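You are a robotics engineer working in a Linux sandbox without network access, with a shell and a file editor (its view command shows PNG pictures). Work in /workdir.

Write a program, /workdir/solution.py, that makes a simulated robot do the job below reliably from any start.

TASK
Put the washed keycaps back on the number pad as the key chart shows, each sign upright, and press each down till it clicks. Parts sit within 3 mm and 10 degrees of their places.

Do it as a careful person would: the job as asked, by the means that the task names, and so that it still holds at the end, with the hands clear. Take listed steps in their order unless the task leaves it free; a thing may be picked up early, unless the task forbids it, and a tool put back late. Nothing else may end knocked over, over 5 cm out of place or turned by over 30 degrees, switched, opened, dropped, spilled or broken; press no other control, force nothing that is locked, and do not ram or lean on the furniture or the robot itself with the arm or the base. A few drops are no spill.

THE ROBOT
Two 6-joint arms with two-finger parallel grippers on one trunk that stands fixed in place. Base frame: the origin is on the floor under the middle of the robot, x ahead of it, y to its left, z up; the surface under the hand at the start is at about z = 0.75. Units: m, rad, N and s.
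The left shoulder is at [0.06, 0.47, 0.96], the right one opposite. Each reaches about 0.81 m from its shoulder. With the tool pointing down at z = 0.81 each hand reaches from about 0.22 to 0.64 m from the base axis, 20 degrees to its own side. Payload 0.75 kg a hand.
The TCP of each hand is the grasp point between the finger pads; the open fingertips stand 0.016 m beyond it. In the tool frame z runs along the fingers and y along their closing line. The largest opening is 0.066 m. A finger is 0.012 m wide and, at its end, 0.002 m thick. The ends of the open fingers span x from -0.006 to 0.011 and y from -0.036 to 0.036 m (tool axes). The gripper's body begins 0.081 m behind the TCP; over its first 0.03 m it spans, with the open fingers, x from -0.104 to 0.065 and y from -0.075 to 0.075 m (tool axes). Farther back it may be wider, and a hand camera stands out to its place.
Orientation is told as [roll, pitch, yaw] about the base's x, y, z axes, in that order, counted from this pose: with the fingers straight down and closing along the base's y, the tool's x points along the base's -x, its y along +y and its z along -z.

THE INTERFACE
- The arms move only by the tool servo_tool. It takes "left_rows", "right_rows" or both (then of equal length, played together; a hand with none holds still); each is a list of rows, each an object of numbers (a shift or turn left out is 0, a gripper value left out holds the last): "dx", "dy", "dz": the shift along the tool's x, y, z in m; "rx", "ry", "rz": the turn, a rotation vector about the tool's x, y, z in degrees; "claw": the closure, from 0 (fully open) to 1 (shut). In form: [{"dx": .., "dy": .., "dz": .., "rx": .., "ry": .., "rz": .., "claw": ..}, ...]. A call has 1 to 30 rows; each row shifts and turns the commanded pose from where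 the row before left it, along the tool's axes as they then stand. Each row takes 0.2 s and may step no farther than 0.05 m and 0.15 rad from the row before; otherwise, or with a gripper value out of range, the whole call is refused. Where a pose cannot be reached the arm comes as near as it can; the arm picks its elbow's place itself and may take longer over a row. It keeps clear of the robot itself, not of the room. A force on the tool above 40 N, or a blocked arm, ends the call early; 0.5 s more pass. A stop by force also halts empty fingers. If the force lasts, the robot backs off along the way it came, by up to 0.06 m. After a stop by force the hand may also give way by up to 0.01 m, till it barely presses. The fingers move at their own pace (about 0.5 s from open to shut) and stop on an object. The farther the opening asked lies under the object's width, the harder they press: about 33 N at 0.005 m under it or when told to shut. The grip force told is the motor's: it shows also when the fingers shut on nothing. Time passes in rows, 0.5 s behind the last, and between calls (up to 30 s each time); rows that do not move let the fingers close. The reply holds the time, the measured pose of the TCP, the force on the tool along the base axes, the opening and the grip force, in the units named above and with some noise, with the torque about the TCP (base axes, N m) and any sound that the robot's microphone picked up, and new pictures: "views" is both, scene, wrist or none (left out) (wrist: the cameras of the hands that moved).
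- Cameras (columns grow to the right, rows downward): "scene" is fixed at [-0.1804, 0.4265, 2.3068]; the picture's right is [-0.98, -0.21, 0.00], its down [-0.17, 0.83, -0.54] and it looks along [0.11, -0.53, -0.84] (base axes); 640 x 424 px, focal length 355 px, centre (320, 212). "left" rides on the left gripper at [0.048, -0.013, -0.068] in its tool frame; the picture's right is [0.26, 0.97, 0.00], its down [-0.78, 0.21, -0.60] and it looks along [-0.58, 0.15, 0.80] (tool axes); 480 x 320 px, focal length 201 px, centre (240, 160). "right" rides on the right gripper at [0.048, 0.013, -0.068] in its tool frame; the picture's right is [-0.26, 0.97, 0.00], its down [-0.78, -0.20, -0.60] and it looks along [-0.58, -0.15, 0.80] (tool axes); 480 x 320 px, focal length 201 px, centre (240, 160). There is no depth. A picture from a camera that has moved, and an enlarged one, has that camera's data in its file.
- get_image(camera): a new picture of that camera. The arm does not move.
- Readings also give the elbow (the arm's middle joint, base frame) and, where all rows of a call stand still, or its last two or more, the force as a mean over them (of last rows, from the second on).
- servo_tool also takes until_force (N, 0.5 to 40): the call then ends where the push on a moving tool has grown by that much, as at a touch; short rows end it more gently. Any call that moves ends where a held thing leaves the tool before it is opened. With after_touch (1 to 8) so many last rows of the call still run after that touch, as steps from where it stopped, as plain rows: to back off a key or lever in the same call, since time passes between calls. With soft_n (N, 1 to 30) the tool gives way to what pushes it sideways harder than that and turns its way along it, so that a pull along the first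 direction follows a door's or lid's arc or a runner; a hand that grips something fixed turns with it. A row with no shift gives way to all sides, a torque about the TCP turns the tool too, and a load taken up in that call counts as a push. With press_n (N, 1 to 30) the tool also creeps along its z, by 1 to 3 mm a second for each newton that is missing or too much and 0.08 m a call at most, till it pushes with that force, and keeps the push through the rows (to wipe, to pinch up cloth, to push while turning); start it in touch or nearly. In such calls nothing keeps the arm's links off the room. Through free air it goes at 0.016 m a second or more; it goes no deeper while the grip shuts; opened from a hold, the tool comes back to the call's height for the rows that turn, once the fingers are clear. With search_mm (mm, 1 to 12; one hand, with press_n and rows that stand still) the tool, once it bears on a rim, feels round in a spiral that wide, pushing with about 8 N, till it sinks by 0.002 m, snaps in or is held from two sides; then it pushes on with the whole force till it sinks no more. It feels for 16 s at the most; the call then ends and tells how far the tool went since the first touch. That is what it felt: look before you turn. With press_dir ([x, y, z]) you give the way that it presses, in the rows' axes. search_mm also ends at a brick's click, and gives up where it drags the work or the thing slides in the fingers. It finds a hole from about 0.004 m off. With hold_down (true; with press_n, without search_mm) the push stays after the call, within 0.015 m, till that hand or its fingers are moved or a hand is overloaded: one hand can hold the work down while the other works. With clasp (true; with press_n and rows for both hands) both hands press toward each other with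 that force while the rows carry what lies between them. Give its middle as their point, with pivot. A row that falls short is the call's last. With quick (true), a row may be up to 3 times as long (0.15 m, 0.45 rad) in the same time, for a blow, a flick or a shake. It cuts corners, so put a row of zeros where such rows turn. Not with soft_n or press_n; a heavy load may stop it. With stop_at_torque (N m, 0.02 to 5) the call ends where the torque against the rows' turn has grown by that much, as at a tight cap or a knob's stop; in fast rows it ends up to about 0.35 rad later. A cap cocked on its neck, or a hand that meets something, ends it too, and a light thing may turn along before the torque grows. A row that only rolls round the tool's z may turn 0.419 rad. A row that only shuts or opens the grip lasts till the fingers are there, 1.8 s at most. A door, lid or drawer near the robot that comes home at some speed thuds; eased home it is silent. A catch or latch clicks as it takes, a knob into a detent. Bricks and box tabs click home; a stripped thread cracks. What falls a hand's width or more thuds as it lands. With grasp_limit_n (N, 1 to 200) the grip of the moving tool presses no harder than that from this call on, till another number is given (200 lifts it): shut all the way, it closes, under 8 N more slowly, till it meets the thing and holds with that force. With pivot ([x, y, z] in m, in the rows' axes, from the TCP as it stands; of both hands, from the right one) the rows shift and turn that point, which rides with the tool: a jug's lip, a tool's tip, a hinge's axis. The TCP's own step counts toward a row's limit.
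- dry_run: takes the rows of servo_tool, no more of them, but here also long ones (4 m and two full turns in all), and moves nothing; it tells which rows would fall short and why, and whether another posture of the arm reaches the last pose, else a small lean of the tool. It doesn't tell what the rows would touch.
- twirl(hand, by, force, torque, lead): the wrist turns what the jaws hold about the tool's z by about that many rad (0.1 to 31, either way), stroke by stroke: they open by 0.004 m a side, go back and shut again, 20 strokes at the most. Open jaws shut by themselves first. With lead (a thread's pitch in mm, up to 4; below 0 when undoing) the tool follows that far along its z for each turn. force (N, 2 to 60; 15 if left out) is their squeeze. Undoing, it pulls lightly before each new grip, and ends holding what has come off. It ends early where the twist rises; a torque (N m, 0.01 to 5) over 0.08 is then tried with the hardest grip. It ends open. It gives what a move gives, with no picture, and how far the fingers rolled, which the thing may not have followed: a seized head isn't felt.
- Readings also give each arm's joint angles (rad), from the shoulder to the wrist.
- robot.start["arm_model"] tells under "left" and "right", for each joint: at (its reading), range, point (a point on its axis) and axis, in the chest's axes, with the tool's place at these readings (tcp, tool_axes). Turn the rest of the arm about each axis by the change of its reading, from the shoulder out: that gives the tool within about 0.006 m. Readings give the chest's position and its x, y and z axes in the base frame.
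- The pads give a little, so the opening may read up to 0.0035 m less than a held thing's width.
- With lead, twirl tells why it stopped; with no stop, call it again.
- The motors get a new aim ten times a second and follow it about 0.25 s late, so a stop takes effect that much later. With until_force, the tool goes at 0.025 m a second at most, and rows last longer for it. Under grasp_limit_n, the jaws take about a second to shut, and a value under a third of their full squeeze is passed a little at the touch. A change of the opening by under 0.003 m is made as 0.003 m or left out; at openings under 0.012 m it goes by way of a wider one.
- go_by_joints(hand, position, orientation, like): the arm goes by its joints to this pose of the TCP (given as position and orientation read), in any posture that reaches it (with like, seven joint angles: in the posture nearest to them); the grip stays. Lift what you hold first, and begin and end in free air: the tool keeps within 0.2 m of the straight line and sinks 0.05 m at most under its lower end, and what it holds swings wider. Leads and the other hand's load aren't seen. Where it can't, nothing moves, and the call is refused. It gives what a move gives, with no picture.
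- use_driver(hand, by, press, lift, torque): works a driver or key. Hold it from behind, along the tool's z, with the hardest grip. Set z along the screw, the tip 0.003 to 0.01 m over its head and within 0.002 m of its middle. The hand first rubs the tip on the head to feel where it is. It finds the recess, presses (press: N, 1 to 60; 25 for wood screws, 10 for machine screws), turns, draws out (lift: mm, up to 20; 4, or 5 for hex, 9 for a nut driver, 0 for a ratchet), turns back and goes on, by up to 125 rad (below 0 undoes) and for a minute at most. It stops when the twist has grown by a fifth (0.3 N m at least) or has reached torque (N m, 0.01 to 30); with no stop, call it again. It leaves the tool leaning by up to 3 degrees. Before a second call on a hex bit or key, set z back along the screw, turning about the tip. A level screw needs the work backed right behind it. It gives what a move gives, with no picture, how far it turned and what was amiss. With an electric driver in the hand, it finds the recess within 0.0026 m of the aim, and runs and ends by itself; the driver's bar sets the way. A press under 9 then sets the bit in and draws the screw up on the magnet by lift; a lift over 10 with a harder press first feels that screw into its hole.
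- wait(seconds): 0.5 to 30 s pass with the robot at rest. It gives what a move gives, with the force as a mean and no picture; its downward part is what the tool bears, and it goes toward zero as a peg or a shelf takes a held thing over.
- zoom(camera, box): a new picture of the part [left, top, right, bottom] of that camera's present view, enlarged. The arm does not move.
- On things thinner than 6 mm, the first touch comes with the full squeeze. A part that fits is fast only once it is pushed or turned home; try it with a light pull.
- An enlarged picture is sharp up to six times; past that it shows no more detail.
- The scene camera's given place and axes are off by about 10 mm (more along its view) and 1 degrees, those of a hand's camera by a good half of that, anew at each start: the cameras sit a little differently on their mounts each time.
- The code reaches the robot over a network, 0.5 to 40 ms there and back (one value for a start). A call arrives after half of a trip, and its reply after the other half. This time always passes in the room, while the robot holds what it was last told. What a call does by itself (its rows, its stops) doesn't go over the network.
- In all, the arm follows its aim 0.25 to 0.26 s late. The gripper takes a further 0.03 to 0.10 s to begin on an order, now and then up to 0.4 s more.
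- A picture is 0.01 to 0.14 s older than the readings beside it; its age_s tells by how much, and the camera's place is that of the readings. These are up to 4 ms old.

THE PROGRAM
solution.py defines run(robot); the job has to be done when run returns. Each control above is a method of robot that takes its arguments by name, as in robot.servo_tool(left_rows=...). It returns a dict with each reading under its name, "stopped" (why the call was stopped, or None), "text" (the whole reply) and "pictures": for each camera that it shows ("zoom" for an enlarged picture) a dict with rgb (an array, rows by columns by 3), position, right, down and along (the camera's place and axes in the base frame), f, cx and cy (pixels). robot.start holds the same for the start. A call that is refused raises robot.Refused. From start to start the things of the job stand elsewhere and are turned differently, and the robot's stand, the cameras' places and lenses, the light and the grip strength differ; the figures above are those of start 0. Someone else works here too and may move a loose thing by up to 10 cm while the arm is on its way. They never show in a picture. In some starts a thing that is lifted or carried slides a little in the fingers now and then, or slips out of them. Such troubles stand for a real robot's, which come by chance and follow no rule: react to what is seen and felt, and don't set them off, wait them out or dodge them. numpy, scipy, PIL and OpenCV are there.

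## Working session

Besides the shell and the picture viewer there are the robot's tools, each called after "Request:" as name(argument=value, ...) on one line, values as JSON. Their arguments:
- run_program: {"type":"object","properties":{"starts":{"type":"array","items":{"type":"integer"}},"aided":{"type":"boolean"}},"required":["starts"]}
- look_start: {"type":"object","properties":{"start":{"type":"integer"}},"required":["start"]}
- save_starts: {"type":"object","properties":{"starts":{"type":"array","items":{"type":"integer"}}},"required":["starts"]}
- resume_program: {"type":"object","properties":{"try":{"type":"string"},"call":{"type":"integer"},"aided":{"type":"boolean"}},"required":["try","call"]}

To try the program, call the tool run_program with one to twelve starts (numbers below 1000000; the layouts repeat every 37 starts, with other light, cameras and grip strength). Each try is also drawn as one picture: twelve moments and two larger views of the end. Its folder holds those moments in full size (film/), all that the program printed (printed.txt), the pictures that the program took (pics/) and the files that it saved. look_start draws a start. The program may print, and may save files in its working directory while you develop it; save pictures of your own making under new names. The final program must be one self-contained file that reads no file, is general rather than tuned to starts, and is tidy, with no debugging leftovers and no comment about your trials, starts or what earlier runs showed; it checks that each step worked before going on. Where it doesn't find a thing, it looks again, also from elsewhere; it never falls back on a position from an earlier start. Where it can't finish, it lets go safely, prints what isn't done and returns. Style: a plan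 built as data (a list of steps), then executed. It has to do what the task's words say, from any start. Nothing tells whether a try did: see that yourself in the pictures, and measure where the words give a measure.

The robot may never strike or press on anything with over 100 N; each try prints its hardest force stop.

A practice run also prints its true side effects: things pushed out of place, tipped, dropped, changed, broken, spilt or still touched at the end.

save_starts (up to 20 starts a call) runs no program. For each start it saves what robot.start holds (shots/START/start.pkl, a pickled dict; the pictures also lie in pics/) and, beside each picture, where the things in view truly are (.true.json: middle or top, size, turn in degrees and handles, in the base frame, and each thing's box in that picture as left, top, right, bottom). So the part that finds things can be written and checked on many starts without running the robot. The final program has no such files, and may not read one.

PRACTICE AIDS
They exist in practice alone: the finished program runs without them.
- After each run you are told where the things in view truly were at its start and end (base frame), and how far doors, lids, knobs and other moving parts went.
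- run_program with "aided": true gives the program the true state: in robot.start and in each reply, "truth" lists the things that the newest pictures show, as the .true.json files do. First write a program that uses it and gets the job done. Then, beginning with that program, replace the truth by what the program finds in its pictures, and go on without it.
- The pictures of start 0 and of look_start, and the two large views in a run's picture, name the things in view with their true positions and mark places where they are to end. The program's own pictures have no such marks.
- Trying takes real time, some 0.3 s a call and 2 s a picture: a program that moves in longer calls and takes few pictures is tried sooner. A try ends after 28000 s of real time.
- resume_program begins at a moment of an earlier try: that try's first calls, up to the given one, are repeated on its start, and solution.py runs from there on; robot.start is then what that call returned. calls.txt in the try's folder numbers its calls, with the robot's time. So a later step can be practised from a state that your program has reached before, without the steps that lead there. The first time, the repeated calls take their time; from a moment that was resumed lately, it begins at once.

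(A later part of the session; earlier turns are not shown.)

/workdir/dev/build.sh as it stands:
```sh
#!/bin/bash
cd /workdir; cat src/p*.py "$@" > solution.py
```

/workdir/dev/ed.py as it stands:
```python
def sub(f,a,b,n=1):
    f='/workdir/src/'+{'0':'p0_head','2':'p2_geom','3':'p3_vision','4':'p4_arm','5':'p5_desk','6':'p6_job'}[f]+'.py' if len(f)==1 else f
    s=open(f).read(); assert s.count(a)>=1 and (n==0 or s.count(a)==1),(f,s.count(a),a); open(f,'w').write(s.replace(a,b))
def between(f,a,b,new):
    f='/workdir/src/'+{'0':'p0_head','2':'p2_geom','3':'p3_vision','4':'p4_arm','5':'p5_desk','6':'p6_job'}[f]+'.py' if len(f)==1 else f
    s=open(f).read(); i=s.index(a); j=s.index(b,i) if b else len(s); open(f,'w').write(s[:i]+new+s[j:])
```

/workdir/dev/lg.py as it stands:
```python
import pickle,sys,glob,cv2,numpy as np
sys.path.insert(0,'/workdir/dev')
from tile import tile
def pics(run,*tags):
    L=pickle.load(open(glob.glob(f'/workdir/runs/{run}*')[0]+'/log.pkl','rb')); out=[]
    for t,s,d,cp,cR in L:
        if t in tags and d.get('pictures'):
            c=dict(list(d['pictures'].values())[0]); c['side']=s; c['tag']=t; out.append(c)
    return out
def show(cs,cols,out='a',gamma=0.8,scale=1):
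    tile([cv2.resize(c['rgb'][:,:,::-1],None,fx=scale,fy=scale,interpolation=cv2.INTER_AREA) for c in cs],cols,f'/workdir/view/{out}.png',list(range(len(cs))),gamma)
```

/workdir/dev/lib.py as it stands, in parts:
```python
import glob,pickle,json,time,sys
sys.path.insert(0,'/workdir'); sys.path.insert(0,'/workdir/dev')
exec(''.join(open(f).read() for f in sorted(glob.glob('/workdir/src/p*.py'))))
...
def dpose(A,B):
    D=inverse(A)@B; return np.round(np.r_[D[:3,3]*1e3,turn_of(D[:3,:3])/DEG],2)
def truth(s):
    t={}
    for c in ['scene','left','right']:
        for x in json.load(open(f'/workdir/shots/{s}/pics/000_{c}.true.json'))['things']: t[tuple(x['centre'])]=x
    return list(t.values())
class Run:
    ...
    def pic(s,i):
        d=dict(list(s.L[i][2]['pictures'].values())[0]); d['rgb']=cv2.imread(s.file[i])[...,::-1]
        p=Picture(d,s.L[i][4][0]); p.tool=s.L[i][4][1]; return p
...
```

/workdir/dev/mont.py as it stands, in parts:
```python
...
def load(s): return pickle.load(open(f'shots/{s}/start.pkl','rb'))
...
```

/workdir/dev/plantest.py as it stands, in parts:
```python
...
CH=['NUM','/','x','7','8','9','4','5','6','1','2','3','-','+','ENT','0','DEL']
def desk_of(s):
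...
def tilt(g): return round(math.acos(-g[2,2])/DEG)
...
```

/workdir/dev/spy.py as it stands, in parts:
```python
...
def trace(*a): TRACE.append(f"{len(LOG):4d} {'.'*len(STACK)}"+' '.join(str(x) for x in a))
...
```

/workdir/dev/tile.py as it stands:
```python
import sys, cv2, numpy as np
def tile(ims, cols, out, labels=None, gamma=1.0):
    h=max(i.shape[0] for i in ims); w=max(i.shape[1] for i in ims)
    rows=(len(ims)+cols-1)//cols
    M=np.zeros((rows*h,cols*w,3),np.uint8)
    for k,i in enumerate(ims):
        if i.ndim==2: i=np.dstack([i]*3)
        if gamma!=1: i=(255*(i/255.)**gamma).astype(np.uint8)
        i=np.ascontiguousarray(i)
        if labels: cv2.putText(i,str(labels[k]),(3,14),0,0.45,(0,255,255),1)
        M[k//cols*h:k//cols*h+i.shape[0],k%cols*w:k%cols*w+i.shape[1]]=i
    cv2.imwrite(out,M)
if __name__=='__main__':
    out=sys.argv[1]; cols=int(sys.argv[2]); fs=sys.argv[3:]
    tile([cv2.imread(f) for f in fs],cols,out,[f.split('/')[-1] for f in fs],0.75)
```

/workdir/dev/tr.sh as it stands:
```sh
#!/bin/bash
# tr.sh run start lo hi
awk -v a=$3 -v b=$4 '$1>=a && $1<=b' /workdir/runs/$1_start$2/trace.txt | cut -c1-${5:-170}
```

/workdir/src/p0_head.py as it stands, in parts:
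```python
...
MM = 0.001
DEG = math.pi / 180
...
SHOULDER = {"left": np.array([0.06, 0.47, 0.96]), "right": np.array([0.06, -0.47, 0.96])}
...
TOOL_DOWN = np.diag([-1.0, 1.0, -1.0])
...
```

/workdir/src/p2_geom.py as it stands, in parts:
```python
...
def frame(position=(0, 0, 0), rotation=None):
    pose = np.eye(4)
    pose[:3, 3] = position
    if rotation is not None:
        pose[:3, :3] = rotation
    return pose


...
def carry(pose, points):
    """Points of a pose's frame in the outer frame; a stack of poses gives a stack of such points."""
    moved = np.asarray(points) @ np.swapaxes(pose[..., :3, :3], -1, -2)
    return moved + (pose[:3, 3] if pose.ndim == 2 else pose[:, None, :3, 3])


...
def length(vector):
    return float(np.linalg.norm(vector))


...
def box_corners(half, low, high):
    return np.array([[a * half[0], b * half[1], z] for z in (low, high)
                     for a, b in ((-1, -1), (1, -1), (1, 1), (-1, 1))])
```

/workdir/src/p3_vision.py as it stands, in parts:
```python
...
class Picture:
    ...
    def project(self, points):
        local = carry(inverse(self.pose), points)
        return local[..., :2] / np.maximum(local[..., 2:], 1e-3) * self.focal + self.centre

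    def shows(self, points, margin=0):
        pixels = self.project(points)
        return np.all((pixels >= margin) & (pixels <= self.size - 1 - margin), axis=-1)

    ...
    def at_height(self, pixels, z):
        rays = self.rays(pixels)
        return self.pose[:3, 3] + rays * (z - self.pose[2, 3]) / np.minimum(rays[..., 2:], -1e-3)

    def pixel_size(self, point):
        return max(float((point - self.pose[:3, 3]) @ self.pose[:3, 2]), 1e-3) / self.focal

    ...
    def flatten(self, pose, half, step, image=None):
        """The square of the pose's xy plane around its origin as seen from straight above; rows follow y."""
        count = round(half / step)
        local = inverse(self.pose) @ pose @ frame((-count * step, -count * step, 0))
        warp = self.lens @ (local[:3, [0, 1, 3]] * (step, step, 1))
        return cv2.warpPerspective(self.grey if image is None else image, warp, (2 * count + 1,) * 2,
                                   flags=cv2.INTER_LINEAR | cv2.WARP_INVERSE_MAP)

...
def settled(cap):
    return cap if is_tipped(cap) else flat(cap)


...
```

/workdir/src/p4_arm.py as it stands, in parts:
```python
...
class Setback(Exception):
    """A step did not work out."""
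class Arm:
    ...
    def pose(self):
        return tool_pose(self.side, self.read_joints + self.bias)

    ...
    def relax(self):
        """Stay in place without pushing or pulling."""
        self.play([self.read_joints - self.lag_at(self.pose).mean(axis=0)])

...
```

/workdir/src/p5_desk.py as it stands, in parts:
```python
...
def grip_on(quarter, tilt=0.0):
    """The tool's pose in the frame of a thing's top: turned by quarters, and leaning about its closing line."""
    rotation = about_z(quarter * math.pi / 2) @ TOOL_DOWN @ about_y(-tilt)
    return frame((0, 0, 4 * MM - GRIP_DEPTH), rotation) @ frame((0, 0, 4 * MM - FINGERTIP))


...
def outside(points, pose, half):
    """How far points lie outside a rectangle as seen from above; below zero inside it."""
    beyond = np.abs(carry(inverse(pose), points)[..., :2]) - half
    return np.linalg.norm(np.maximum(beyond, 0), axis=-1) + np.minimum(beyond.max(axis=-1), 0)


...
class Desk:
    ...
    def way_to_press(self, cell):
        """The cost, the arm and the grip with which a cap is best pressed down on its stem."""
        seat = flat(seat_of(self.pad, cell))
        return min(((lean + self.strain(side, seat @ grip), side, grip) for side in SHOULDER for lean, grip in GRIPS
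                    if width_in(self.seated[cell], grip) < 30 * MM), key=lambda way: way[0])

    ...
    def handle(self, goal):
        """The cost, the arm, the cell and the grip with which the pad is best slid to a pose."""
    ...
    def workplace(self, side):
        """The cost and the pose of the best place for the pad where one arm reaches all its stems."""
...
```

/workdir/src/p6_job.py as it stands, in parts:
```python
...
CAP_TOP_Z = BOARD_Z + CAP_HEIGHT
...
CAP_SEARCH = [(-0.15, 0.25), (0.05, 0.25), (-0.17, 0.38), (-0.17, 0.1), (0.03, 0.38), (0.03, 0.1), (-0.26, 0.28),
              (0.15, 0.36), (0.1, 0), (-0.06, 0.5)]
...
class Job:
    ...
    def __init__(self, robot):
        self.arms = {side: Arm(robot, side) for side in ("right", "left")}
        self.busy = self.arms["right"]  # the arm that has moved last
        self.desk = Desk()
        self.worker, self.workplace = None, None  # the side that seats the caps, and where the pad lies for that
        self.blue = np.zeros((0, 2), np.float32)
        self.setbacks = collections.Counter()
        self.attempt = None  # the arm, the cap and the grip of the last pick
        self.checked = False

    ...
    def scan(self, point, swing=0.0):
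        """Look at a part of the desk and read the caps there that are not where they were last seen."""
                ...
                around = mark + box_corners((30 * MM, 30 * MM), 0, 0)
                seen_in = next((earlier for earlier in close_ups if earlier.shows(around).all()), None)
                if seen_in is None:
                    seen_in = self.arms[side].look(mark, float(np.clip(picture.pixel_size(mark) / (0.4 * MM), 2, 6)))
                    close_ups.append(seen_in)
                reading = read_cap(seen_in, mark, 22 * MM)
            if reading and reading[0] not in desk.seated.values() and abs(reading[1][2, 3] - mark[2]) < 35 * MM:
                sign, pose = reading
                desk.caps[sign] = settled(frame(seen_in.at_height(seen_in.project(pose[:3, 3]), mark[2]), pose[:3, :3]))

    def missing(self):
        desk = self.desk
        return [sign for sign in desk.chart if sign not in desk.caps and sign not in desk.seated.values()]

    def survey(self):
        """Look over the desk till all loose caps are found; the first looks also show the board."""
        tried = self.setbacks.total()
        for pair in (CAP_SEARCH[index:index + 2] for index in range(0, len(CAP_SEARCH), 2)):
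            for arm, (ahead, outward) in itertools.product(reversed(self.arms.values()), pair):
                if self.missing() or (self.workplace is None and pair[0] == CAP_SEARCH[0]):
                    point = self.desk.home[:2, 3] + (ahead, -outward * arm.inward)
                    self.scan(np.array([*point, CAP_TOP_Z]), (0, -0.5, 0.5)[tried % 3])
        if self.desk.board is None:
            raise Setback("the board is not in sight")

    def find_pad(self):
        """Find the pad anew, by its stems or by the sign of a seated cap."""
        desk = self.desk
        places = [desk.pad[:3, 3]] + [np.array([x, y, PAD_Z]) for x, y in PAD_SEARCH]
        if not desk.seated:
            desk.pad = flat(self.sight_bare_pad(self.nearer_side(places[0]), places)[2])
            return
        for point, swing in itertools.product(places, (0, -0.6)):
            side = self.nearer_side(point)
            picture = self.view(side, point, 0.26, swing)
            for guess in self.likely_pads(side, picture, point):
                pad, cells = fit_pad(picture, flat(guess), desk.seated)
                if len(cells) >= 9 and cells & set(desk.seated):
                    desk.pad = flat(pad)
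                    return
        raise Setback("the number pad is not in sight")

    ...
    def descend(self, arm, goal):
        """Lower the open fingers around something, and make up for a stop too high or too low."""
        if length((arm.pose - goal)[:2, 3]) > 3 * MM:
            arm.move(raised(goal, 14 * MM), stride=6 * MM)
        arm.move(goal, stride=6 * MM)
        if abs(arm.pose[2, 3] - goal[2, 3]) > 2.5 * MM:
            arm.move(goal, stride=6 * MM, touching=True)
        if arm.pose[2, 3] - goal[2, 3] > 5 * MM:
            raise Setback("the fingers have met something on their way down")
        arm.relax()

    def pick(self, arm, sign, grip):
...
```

View /workdir/view/a.png

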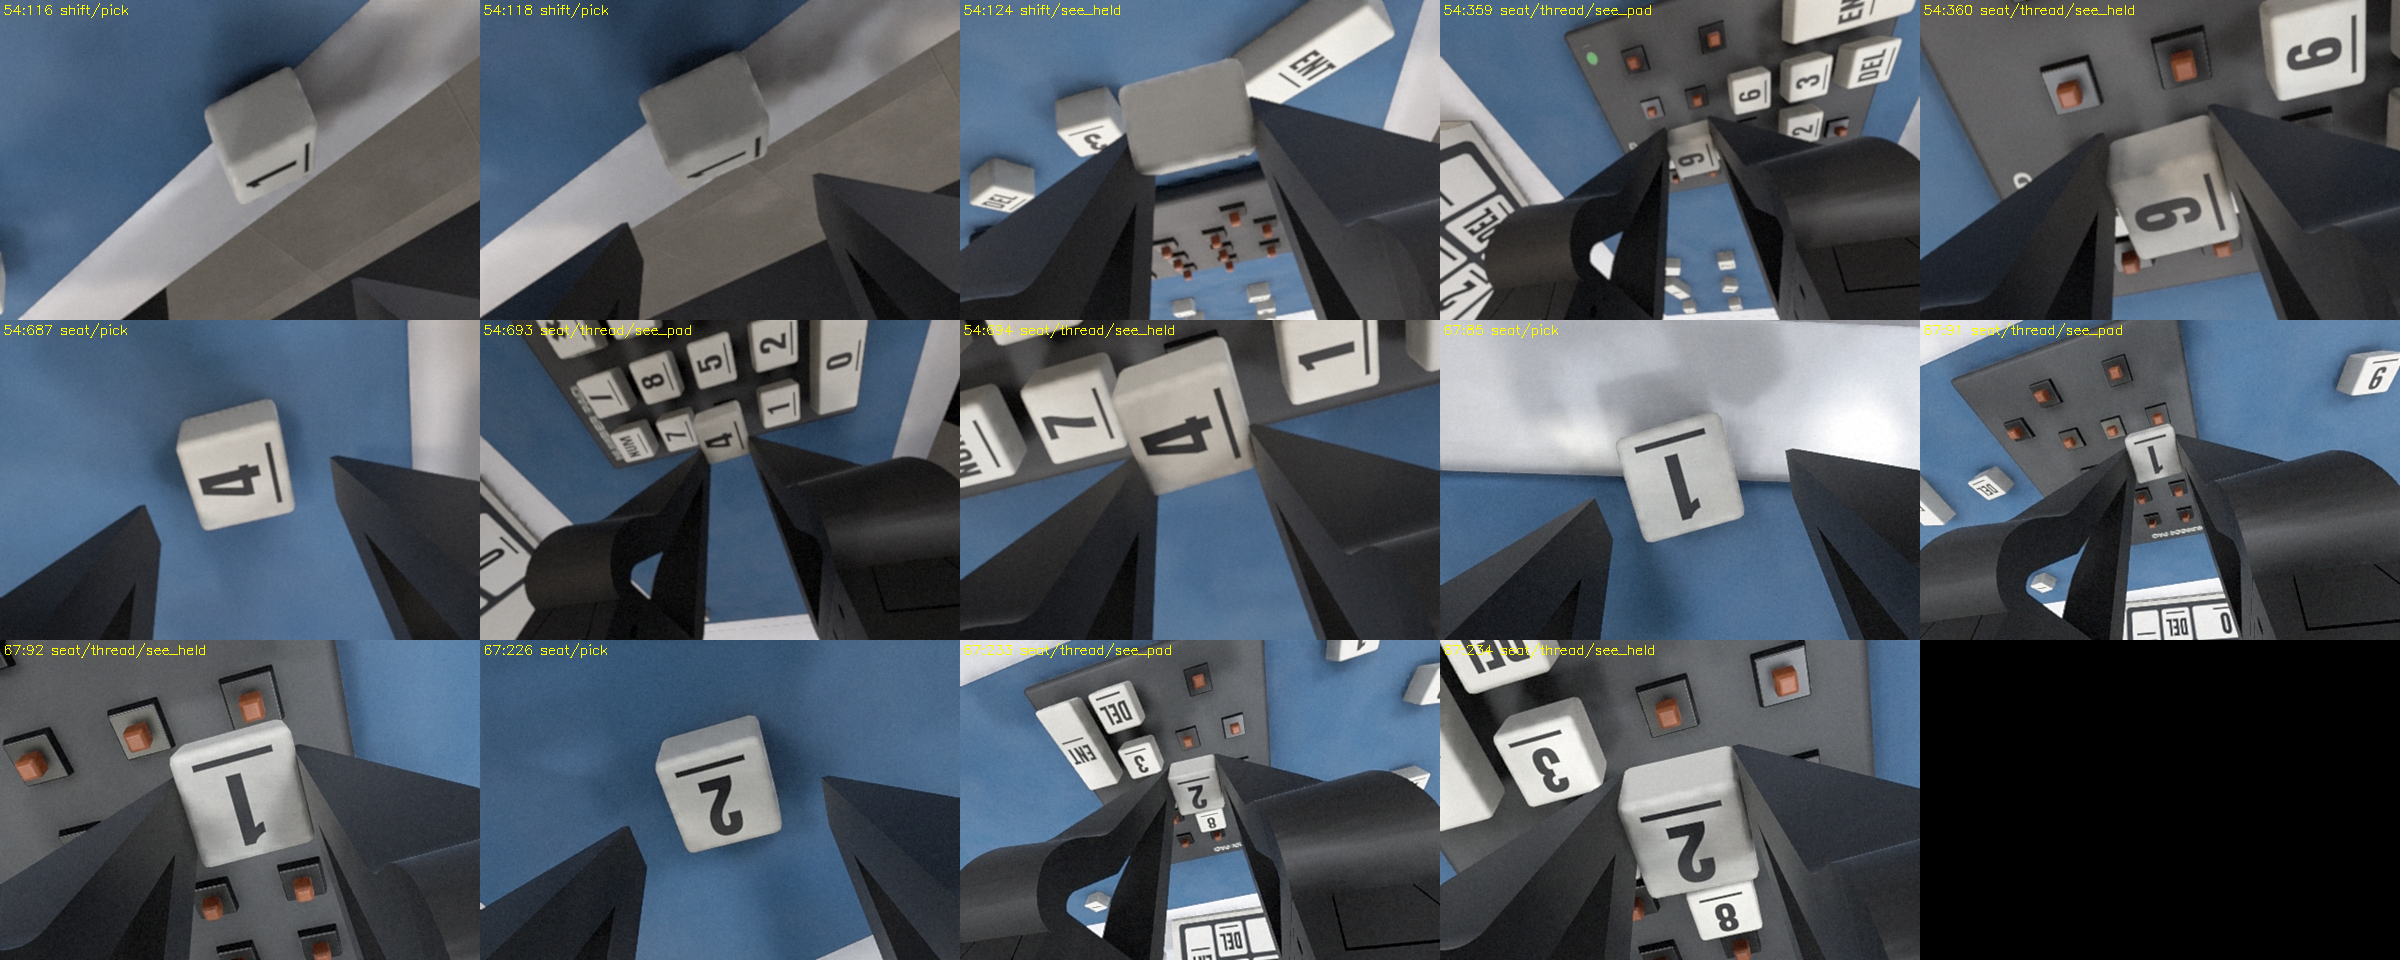

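```bash
cd /workdir; cat > dev/ds.py <<'E'
from lib import *
import re
run=sys.argv[1]
def rp(r,k): return frame(r[k+'_position'],Rotation.from_euler('xyz',r[k+'_orientation']).as_matrix()@TOOL_DOWN)
D=[];H=[];RL=[];GR=[]
for d in sorted(glob.glob(f'/workdir/runs/{run}_start*')):
    s=d.split('start')[-1]; L=pickle.load(open(d+'/log.pkl','rb')); new=False
    for l in open(d+'/trace.txt'):
        m=re.search(r'(desc|held) \[(.*?)\] (\S+)',l)
        if not m: continue
        v=[float(x) for x in m.group(2).split()]
        if m.group(1)=='desc':
            D.append(v[:3]+[float(m.group(3))]); new=True; i=int(l.split()[0]); k=[k for k in L[i][3] if k.endswith('rows')][0][:-5]
            RL.append(dpose(rp(L[i-2][2],k),rp(L[i-1][2],k))[:3] if L[i-2][1]=='servo_tool' else np.zeros(3)); GR.append(dpose(rp(L[i-1][2],k),rp(L[i][2],k))[:3])
            if np.hypot(*v[:2])>4.3 and len(sys.argv)>2: print(s,i,v[:3],m.group(3),'relax',RL[-1],'grip',GR[-1],sum('descend' in L[j][0] for j in range(i-5,i)))
        elif new: H.append(v[:3]); new=False
for n,A in(('desc',D),('relax',RL),('grip',GR),('held',H)):
    A=np.abs(np.array(A))[:,:3]; print(n,len(A),*[np.percentile(A[:,j],[50,90,99,100]).round(1) for j in range(3)])
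E
python3 dev/ds.py 015; python3 dev/ds.py 016 v
```

```text
desc 388 [0.9 2.2 3.4 3.8] [0.9 2.8 4.6 9.3] [0.8 1.7 3.1 6.1]
relax 388 [0.  0.  2.8 6.8] [0.  0.  2.5 5.6] [0.  0.  3.8 6.2]
grip 388 [0.3 0.9 1.5 2.1] [0.3 0.9 1.5 2.3] [0.5 1.4 2.4 3.3]
held 362 [0.3 1.7 2.8 4. ] [0.3 1.9 3.3 3.7] [1.2 3.1 4.5 8.2]
13 581 [-1.8, 4.9, 0.7] 0.272 relax [-1.05  2.49  0.12] grip [-0.39 -0.09 -0.08] 2
3 375 [0.5, 5.7, -1.2] 0.535 relax [0.74 1.92 0.22] grip [ 0.01  0.   -0.2 ] 3
3 458 [1.7, 4.3, -4.2] 0.531 relax [ 0.7   1.74 -2.62] grip [ 0.21  0.24 -0.1 ] 2
3 502 [-4.0, 3.3, -1.4] 0.523 relax [0.31 0.52 0.21] grip [-0.42  0.28 -0.3 ] 2
42 297 [-0.3, 4.6, 0.4] 0.284 relax [0.39 1.9  0.1 ] grip [-0.02  1.09 -0.14] 2
42 342 [4.7, -1.5, -0.6] 0.471 relax [ 1.71 -0.99 -0.06] grip [ 0.26  1.18 -0.3 ] 2
42 447 [-1.1, -4.3, 0.0] 0.524 relax [ 0.11 -1.79  0.2 ] grip [-0.11  0.24 -0.89] 3
54 121 [-3.7, -5.7, 1.2] 0.258 relax [-2.21 -2.21  0.89] grip [-0.02 -0.14 -0.1 ] 2
54 356 [2.2, -5.5, 0.1] 0.524 relax [ 0.99 -2.21 -0.06] grip [ 0.39 -1.4  -0.13] 3
54 608 [-2.5, -4.2, 1.9] 0.523 relax [-1.02 -1.04  0.06] grip [-0.26 -0.94 -0.53] 3
54 690 [-1.6, -4.4, -2.2] 0.524 relax [ 0.27 -1.1  -0.43] grip [ 0.19 -0.1  -0.21] 2
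54 738 [-4.7, -2.2, -0.2] 0.495 relax [-1.57 -0.45  0.26] grip [-0.67 -0.37 -0.01] 2
65 184 [0.7, 4.3, 1.4] 0.325 relax [ 0.26  1.57 -0.13] grip [-0.12  0.09 -0.09] 3
65 231 [1.1, 5.8, 0.4] 0.262 relax [0.67 1.94 0.18] grip [-0.17  0.32 -0.08] 2
65 257 [1.2, 5.7, 0.8] 0.407 relax [0.46 1.85 0.02] grip [-0.24  0.27  0.02] 3
65 325 [2.9, 3.5, 1.5] 0.503 relax [0.8  0.97 0.17] grip [-0.09  0.04  0.  ] 3
65 1046 [2.3, -4.5, 0.1] 0.547 relax [ 0.05 -2.17 -0.65] grip [-0.02 -0.7  -0.12] 4
67 88 [-0.9, 4.3, 0.4] 0.221 relax [ 0.08  1.36 -0.09] grip [-0.29  0.34  0.01] 2
67 184 [2.5, 4.9, 1.6] 0.394 relax [1.17 2.4  0.11] grip [-0.01  0.41 -0.09] 2
67 230 [3.2, 3.3, 3.0] 0.492 relax [ 0.28  1.07 -0.09] grip [0.53 0.87 0.01] 3
7 197 [1.8, 4.7, 1.2] 0.333 relax [0.72 1.83 0.01] grip [ 0.1   0.11 -0.1 ] 2
7 392 [-2.6, -4.6, 0.1] 0.533 relax [-1.8  -1.89 -1.43] grip [-0.31  0.26 -0.61] 3
7 433 [-3.1, -3.0, -1.6] 0.533 relax [-0.22 -0.97 -0.17] grip [-1.03 -1.01 -0.36] 3
7 689 [-1.5, -4.3, 0.4] 0.533 relax [-0.36 -1.29  0.13] grip [ 0.33 -0.15 -0.3 ] 2
desc 397 [1.  2.4 4.  4.7] [1.3 3.1 5.5 5.8] [0.7 1.6 3.  4.2]
relax 397 [0.4 1.1 1.7 2.2] [0.5 1.2 2.2 2.5] [0.2 0.6 1.6 2.6]
grip 397 [0.3 0.9 1.4 1.5] [0.3 0.8 1.4 1.8] [0.2 0.5 1.7 2.5]
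held 360 [0.2 1.9 4.1 8.1] [0.5 2.3 3.8 7.3] [1.2 2.8 4.  5.3]
```

```bash
cd /workdir; python3 - <<'E'
import sys; sys.path.insert(0,'/workdir/dev')
from ed import *
sub('6','''on their way down")
        arm.relax()
''','''on their way down")
''')
E
cat > /tmp/a.py <<'E'
import sys; sys.path.insert(0,'/workdir/dev')
from lib import *
R=Run('016',65); P=np.array([.632,.243,.77]); ids=[]
for i in R.file:
    if 'scan' in R.L[i][0]:
        p=R.pic(i)
        if p.shows(P,15): ids.append(i); print(i,R.L[i][1],p.project(P).round(),round(p.pixel_size(P)*1e3,2),end='; ')
print()
sel=[i for i in ids if R.pic(i).pixel_size(P)<1.7e-3][:8]+ids[-4:]
ims=[]
for i in sel:
    im=cv2.imread(R.file[i]); cv2.circle(im,tuple(int(v) for v in R.pic(i).project(P)),int(.03/R.pic(i).pixel_size(P)),(0,0,255),1); ims.append(im)
tile(ims,4,'/workdir/view/a.png',[str(i) for i in sel],.8)
E
python3 /tmp/a.py; grep -c "" runs/016_start65/trace.txt; dev/tr.sh 016 65 1035 1062 120
```

```text
23 get_image [346. 217.] 1.94; 27 zoom [453. 229.] 0.43; 36 get_image [298. 149.] 1.57; 42 get_image [423. 270.] 2.44; 53 get_image [252. 250.] 2.17; 62 get_image [291. 284.] 2.65; 66 get_image [209. 176.] 1.64; 70 get_image [431. 109.] 1.28; 72 zoom [340. 208.] 0.44; 77 get_image [388. 199.] 2.17; 81 get_image [378. 236.] 2.11; 87 get_image [211. 101.] 1.33; 92 get_image [370. 301.] 2.91; 97 get_image [354. 154.] 2.08; 104 get_image [122. 201.] 1.76; 105 zoom [ 68. 167.] 0.41; 113 get_image [354. 153.] 2.07; 152 get_image [333. 266.] 2.42; 695 get_image [344. 217.] 1.95; 704 get_image [298. 148.] 1.57; 706 zoom [ 51. 223.] 0.43; 712 get_image [423. 272.] 2.43; 728 get_image [251. 250.] 2.17; 738 get_image [291. 284.] 2.65; 742 get_image [207. 176.] 1.63; 746 get_image [430. 109.] 1.29; 750 zoom [462. 120.]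 0.37; 751 zoom [348. 221.] 0.44; 752 zoom [348. 221.] 0.44; 753 zoom [350. 224.] 0.44; 754 zoom [350. 224.] 0.44; 759 get_image [387. 197.] 2.18; 767 get_image [377. 235.] 2.12; 774 get_image [212. 102.] 1.33; 779 get_image [371. 300.] 2.91; 784 get_image [354. 152.] 2.07; 791 get_image [123. 202.] 1.76; 792 zoom [ 97. 170.] 0.41; 798 get_image [355. 153.] 2.07; 811 get_image [275. 239.] 2.11; 816 get_image [270. 160.] 1.71; 818 zoom [156. 160.] 0.4; 844 get_image [178. 242.] 2.07; 848 get_image [381. 218.] 2.07; 853 get_image [392. 254.] 2.27; 857 get_image [175. 154.] 1.52; 861 get_image [366. 161.] 1.75; 865 zoom [352. 194.] 0.42; 866 zoom [148. 180.] 0.42; 876 get_image [291. 264.] 2.37; 880 get_image [216.  88.] 1.25; 893 get_image [427.  85.] 1.47; 899 zoom [412. 159.] 0.42; 902 get_image [ 57. 138.] 1.43; 903 zoom [185. 262.] 0.44; 909 get_image [429.  87.] 1.47; 915 zoom [402. 158.] 0.42; 924 get_image [414. 163.] 1.65; 1023 get_image [321. 121.] 1.41; 1033 zoom [416.  74.] 0.37; 1034 zoom [266. 177.] 0.41; 1035 zoom [ 97. 284.] 0.46; 1061 get_image [233. 252.] 2.57; 
434
1038 .caps 1 missing []
1038 shift -
1038 .pick l - <-5,0,7,y0,t25>
1046 ..desc [ 2.3 -4.5  0.1  0.2 -0.  -0.2] 0.547
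1050 ..SETBACK cap - cannot be made out in the hand
1051 .put l <336,-37,772,y-30,t0>
1057 find_pad
1060 scan [343. -35. 772.]
```

View /workdir/view/a.png

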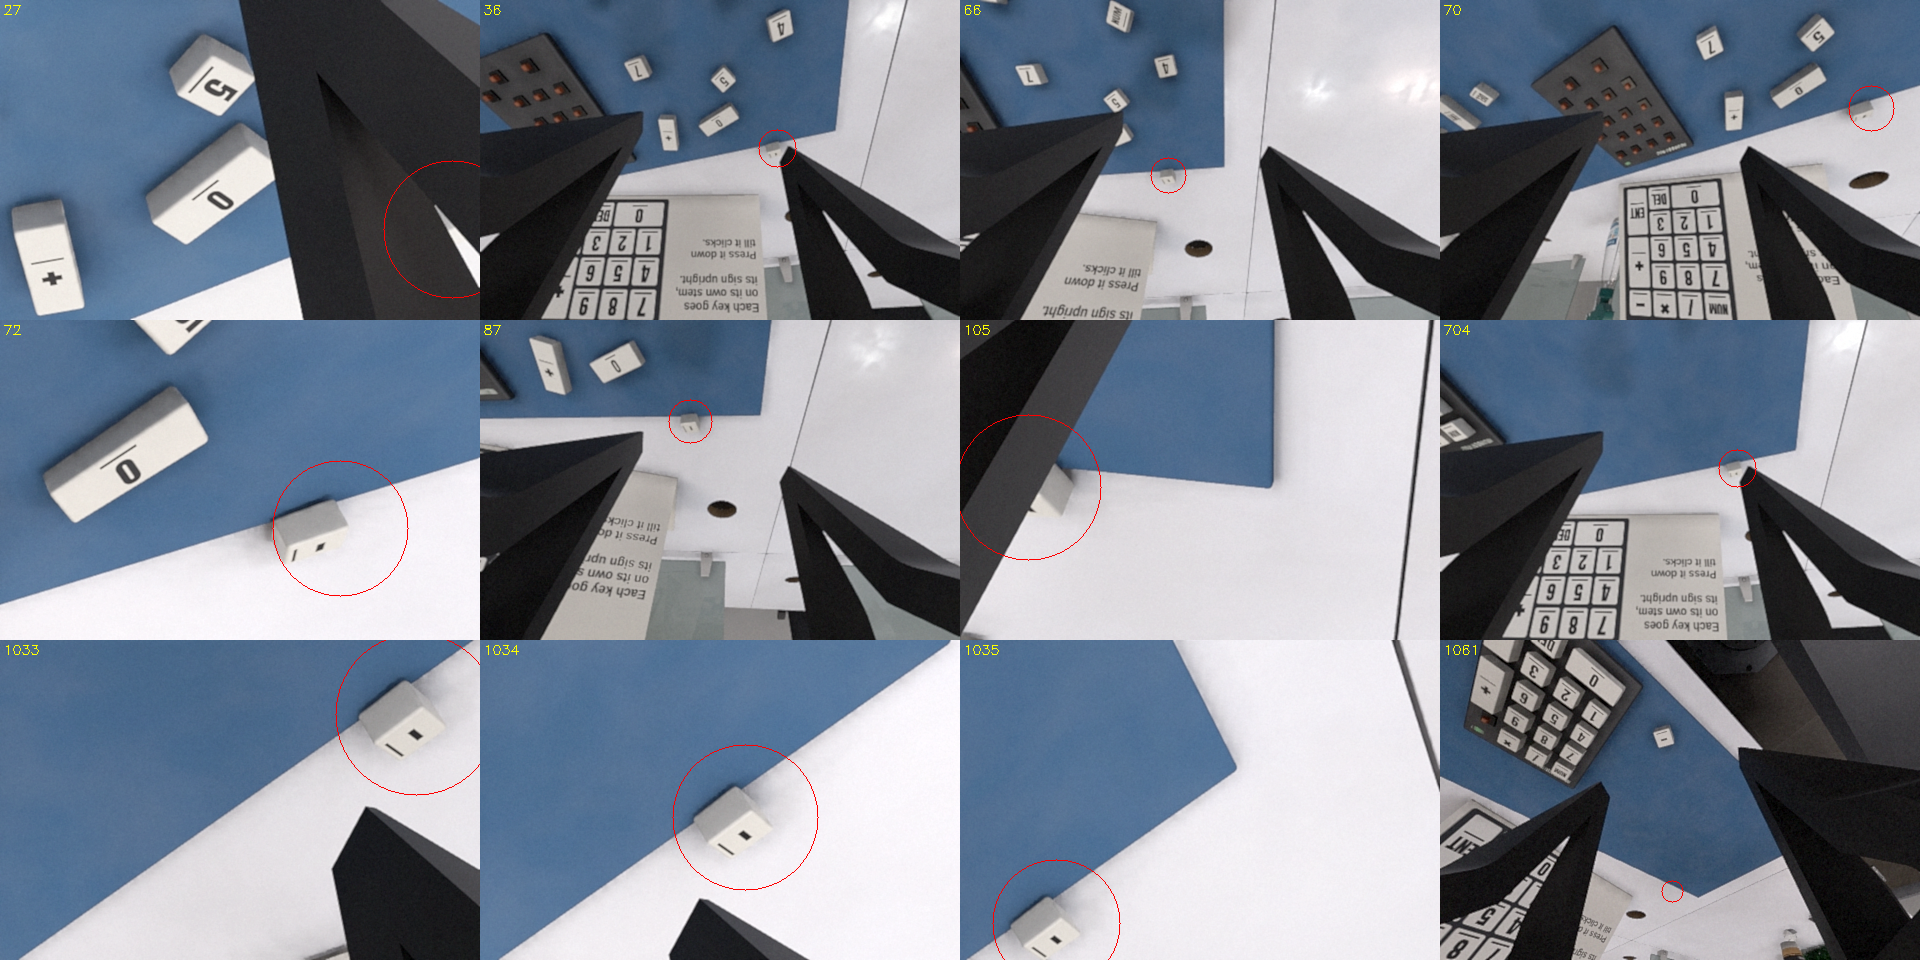

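```bash
cd /workdir; cat > dev/sl.py <<'E'
from lib import *
import re
for run in sys.argv[1:]:
  for d in sorted(glob.glob(f'/workdir/runs/{run}_start*')):
    s=d.split('start')[-1]; out=[]; new=False; n=0
    for l in open(d+'/trace.txt'):
        m=re.search(r'pick \S (\S+) <(\S+?),(\S+?),\S+?,y(\S+),t(\d+)>',l)
        if m: q=float(m.group(4)); t=float(m.group(5))
        m=re.search(r'(desc|held) \[(.*?)\] (\S+)',l)
        if not m: continue
        v=np.array([float(x) for x in m.group(2).split()])
        if m.group(1)=='desc': D=v; new=True
        else:
            g=grip_on(round(q/90) if t else 0,t*DEG)
            if new:
                n+=1; r=max(abs(v[0]),abs(v[1]))-abs(D[0]); 
                if r>2.6 or abs(v[2]-D[2])>4.5 or np.abs(v[3:]).max()>5: out.append(f"{l.split()[0]}:{v.tolist()}d{D[[0,2]].tolist()}t{t:.0f}")
            elif np.abs(v[:3]).max()>1.2 or np.abs(v[3:]).max()>4: out.append(f"{l.split()[0]}:2nd{v.tolist()}")
            new=False
    print(run,s,n,' '.join(out).replace(', ',',')[:420])
E
python3 dev/sl.py 015 016
```

```text
015 14 29 366:[1.9,-1.0,-0.6,7.7,-1.0,-0.3]d[-1.3,-1.6]t0 489:2nd[0.3,0.9,1.8,0.9,-0.6,-0.1]
015 17 27 
015 18 28 125:[-1.7,-0.5,-0.7,2.6,12.2,-0.1]d[1.8,-1.1]t0 164:2nd[1.9,-0.6,-2.9,-1.8,3.5,-1.4] 356:2nd[0.0,-0.0,-1.3,0.2,0.6,0.0]
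015 19 28 
015 20 30 478:[-2.0,-0.0,6.8,1.4,-1.4,0.3]d[-1.8,1.1]t0 622:[-0.9,-0.5,1.1,6.6,0.8,0.7]d[-0.9,-0.4]t0
015 24 29 
015 28 32 339:2nd[-0.7,0.3,-1.3,0.1,-1.4,-1.1] 634:[-1.7,-0.3,1.8,0.3,21.9,-0.2]d[0.7,1.0]t25
015 30 34 84:[-0.7,-1.0,0.3,16.4,-4.0,-0.2]d[-1.5,0.0]t0
015 35 32 535:[-0.7,0.2,-0.5,9.8,-4.8,-0.4]d[-0.3,-0.5]t18
015 4 32 
015 5 31 154:[1.3,-0.4,-1.7,-2.5,14.6,0.0]d[0.0,-1.9]t0
015 9 30 109:[-0.6,0.1,-0.7,-0.5,-20.5,-0.9]d[-0.5,-1.3]t0 454:2nd[0.2,1.5,2.1,1.0,-0.4,-0.1]
016 13 32 523:[-0.4,-2.0,-0.9,-0.6,-5.5,-0.2]d[-1.7,-0.8]t0
016 25 32 
016 3 29 636:[0.8,-1.3,1.0,-0.8,5.1,0.1]d[-0.9,-0.0]t0
016 36 32 
016 41 28 198:2nd[1.3,-0.5,-2.1,0.6,2.6,0.6] 374:[1.3,-0.5,-3.1,5.2,-1.5,-0.3]d[-1.9,-1.5]t0
016 42 31 225:2nd[-0.2,-0.7,-1.3,3.5,1.9,-0.9]
016 54 29 695:[8.1,0.7,-2.3,-1.8,-1.5,4.8]d[-1.6,-2.2]t0
016 6 30 
016 65 27 236:[-0.2,1.9,5.3,0.3,-0.4,0.6]d[1.1,0.4]t0
016 67 28 93:[-0.8,-0.4,0.9,15.4,-5.2,-0.1]d[-0.9,0.4]t0 235:[-0.2,7.3,4.5,-2.1,-3.6,-2.0]d[3.2,3.0]t0 305:[-1.4,-0.8,0.2,5.5,-0.7,-0.3]d[1.2,-0.7]t0
016 7 31 249:[0.6,-0.2,0.1,-1.1,6.7,0.1]d[-0.5,-1.0]t0 397:[-0.6,-2.8,0.9,-1.2,-6.0,0.7]d[-2.6,0.1]t0
016 72 31 240:2nd[-0.1,0.3,-3.5,-0.4,-0.5,-0.1] 454:[-0.8,-1.1,-0.8,8.9,-5.1,-0.3]d[-0.8,-0.5]t18
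```

```bash
cd /workdir; python3 - <<'E'
import sys; sys.path.insert(0,'/workdir/dev')
from ed import *
between('3','def cap_marks(','def chart_cells','''def lone_patches(grey, usable):
    """How much each place of a plan view stands out as a patch of a cap's size on an otherwise plain ground."""
    weights = cv2.erode(usable.astype(np.float32), np.ones((7, 7), np.uint8))
    share, mean, square = (cv2.GaussianBlur(weights * grey ** power, (0, 0), 6) + 1e-6 for power in range(3))
    unrest = np.sqrt(np.maximum(square * share / mean ** 2 - 1, 0)) * (share > 0.4)
    ring = cv2.circle(np.zeros((71, 71), np.uint8), (35, 35), 35, 1)
    return unrest - cv2.dilate(unrest, ring)


def cap_marks(picture, middle, board):
    """Places around a point where a cap may lie: white patches on the board, and strokes or lone patches beside it."""
    blue = picture.blue
    ground = np.median(picture.grey[blue]) if blue.sum() > 500 else np.median(picture.grey)
    plan = picture.flatten(frame(middle), 0.25, MM, np.where(blue, 0, cv2.GaussianBlur(picture.grey, (0, 0), 0.6)))
    paper = cv2.morphologyEx(plan, cv2.MORPH_CLOSE, cv2.getStructuringElement(cv2.MORPH_ELLIPSE, (9, 9)))
    white = cv2.morphologyEx((paper > 1.2 * ground).astype(np.float32), cv2.MORPH_OPEN, np.ones((5, 5), np.uint8))
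    inside = cv2.fillConvexPoly(np.zeros_like(plan), np.round((board - middle[:2]) / MM + 250).astype(np.int32), 1)
    beside = cv2.dilate(inside, np.ones((201, 201), np.uint8)) - cv2.erode(inside, np.ones((15, 15), np.uint8))
    ink = white * beside * np.maximum((paper - plan) / (paper + 10) - 0.08, 0)
    places = []
    for cue, least in ((white * cv2.erode(inside, np.ones((9, 9), np.uint8)), 0.2), (ink, 0.018),
                       (beside * lone_patches(plan, paper > 0.8 * ground), 0.02)):
        cue = cv2.GaussianBlur(cue, (0, 0), 7)
        rows, columns = np.nonzero((cue > least) & (cue == cv2.dilate(cue, np.ones((33, 33), np.uint8))))
        places += [middle + np.array([column - 250, row - 250, 0]) * MM for row, column in zip(rows, columns)]
    return places


''')
E
cat > dev/mk.py <<'E'
from plantest import *
import re
tot=collections.Counter()
for run,ss in(('015',(5,9,17,18,19,28,30,35)),('016',(42,54,65,67))):
  for s in ss:
    R=Run(run,s); d=desk_of(s%37); T=[t for t in truth(s%37) if 'keycap' in t['name']]
    edge=[np.array([*t['centre'][:2],.767]) for t in T if outside(np.array(t['centre']),*d.board)>-.008]
    end=min(int(l.split()[0]) for l in open(R.dir+'/trace.txt') if 'choose_workplace' in l)
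    board=carry(d.board[0],box_corners(d.board[1],0,0))[:4,:2]; out=[]
    for i in R.file:
        if i>end or 'scan' not in R.L[i][0] or R.L[i][1]!='get_image': continue
        p=R.pic(i); mid=p.at_height([240,130],.767); mid[2]=.767
        res=[]
        for on in (0,1):
            if not on: keep=lone_patches; lone_patches=lambda g,u:g*0
            else: lone_patches=keep
            import lib; lib.lone_patches=lone_patches
            m=[x for x in cap_marks(p,mid,board) if p.pixel_size(x)<2.2e-3 and d.chart_face[:3,2]@(x-d.chart_face[:3,3])>0]
            junk=[x for x in m if outside(x,*d.board)>.02]
            tot['junk',on]+=len(junk)
            for e in edge:
                px=p.project(e).astype(int)
                if p.shows(e,10) and p.pixel_size(e)<2.2e-3 and p.grey[px[1]-4:px[1]+5,px[0]-4:px[0]+5].mean()>70 and np.abs(e-mid).max()<.24:
                    hit=any(length(x-e)<.022 for x in m); tot['hit',on]+=hit; tot['n',on]+=1; res.append(int(hit))
        tot['views']+=1
        if res: out.append(f"{i}:{''.join(map(str,res))}")
    print(s,len(edge),*out)
print(tot)
E
cd dev; python3 mk.py
```

```text
5 1 39:11
9 1 40:11
17 1 57:11
18 1 46:11
19 2 44:11 67:1111
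28 1 39:01 68:01
30 1 42:11
35 1 38:11 58:11
42 1 44:11
54 1 42:11
65 1 36:01 66:01 87:01
67 1 39:11 57:11
Counter({('junk', 1): 174, ('junk', 0): 165, 'views': 86, ('n', 0): 19, ('hit', 1): 19, ('n', 1): 19, ('hit', 0): 14})
```

```bash
cd /workdir; python3 - <<'E'
import sys; sys.path.insert(0,'/workdir/dev')
from ed import *
sub('6','''                desk.caps[sign] = settled(frame(seen_in.at_height(seen_in.project(pose[:3, 3]), mark[2]), pose[:3, :3]))
''','''                desk.caps[sign] = settled(frame(seen_in.at_height(seen_in.project(pose[:3, 3]), mark[2]), pose[:3, :3]))
            elif not on_pad:
                self.unread.append(mark)
''')
sub('6','''        self.setbacks = collections.Counter()
''','''        self.unread = []  # where something was seen that may be a cap
        self.setbacks = collections.Counter()
''')
between('6','    def survey(self):','    def find_pad','''    def lookouts(self):
        """Where and from which side to look for caps: at likely places, and closer at whatever could not be read."""
        desk, swing, visited = self.desk, (0, -0.5, 0.5)[self.setbacks.total() % 3], []
        self.unread.clear()
        for index in range(0, len(CAP_SEARCH), 2):
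            for arm, (ahead, outward) in itertools.product(reversed(self.arms.values()), CAP_SEARCH[index:index + 2]):
                yield np.array([*desk.home[:2, 3] + (ahead, -outward * arm.inward), CAP_TOP_Z]), swing
            for mark in sorted(self.unread, key=lambda mark: outside(mark, *desk.board)):
                known = visited + [cap[:3, 3] for cap in desk.caps.values()]
                if outside(mark, *desk.board) < 20 * MM * (1 + index) and all(length(mark - at) > 40 * MM for at in known):
                    visited.append(mark)
                    yield from ((mark, swing + more) for more in (0.5, -0.5))

    def survey(self):
        """Look over the desk till all loose caps are found; the first four looks also show the board."""
        for count, (point, swing) in enumerate(self.lookouts()):
            if not self.missing() and (count >= 4 or self.workplace is not None):
                break
            self.scan(point, swing)
        if self.desk.board is None:
            raise Setback("the board is not in sight")

''')
E
dev/build.sh dev/spy.py; cd dev; python3 - <<'E'
from plantest import *
for s in (13,25,35,36,7,20):
    d=desk_of(s); W={side:d.workplace(side) for side in SHOULDER}; side=min(W,key=lambda k:W[k][0]); goal=W[side][1]
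    h=d.handle(goal); d.pad=goal; d.seated=dict(enumerate(CH)); d.clicked=set(d.seated); b=d.handle(d.home); d.pad=d.home
    print(s,side,np.round((goal-d.home)[:2,3]*100),'to',round(h[0],1),h[1:3],tilt(h[3]),'back',round(b[0],1),b[1:3],tilt(b[3]),'press',[round(float(d.way_to_press(c)[0])) if d.way_to_press(c)[0]<99 else None for c in range(17)])
E
```

```text
13 left [-10.  18.] to 2.4 ('left', 9) 10 back 3.7 ('left', 9) 10 press [4, 6, None, 3, 4, 6, 2, 3, 4, 1, 2, 3, None, 6, 3, 1, 2]
25 left [-8. 19.] to 2.5 ('left', 9) 10 back 3.8 ('left', 9) 10 press [3, 5, None, 2, 4, 6, 1, 2, 4, 1, 1, 2, None, 6, 3, 0, 1]
35 left [-10.  18.] to 2.4 ('left', 9) 10 back 3.7 ('left', 9) 10 press [4, 6, None, 3, 4, 6, 2, 3, 4, 1, 2, 3, None, 6, 3, 1, 2]
36 right [-10. -19.] to 3.7 ('right', 14) 10 back 5.2 ('right', 14) 10 press [7, None, 8, 5, 8, 5, 3, 5, 4, 2, 3, 2, 5, 3, 1, 1, 1]
7 right [-10. -20.] to 4.3 ('right', 14) 18 back 5.8 ('right', 14) 18 press [7, None, None, 5, None, 6, 4, 6, 4, 2, 4, 3, 6, 3, 1, 2, 2]
20 right [ -9. -16.] to 2.4 ('right', 6) 18 back 3.5 ('right', 6) 18 press [0, 1, 1, 1, 1, 2, 1, 1, 3, 1, 2, 3, 1, 2, 5, 2, 5]
```

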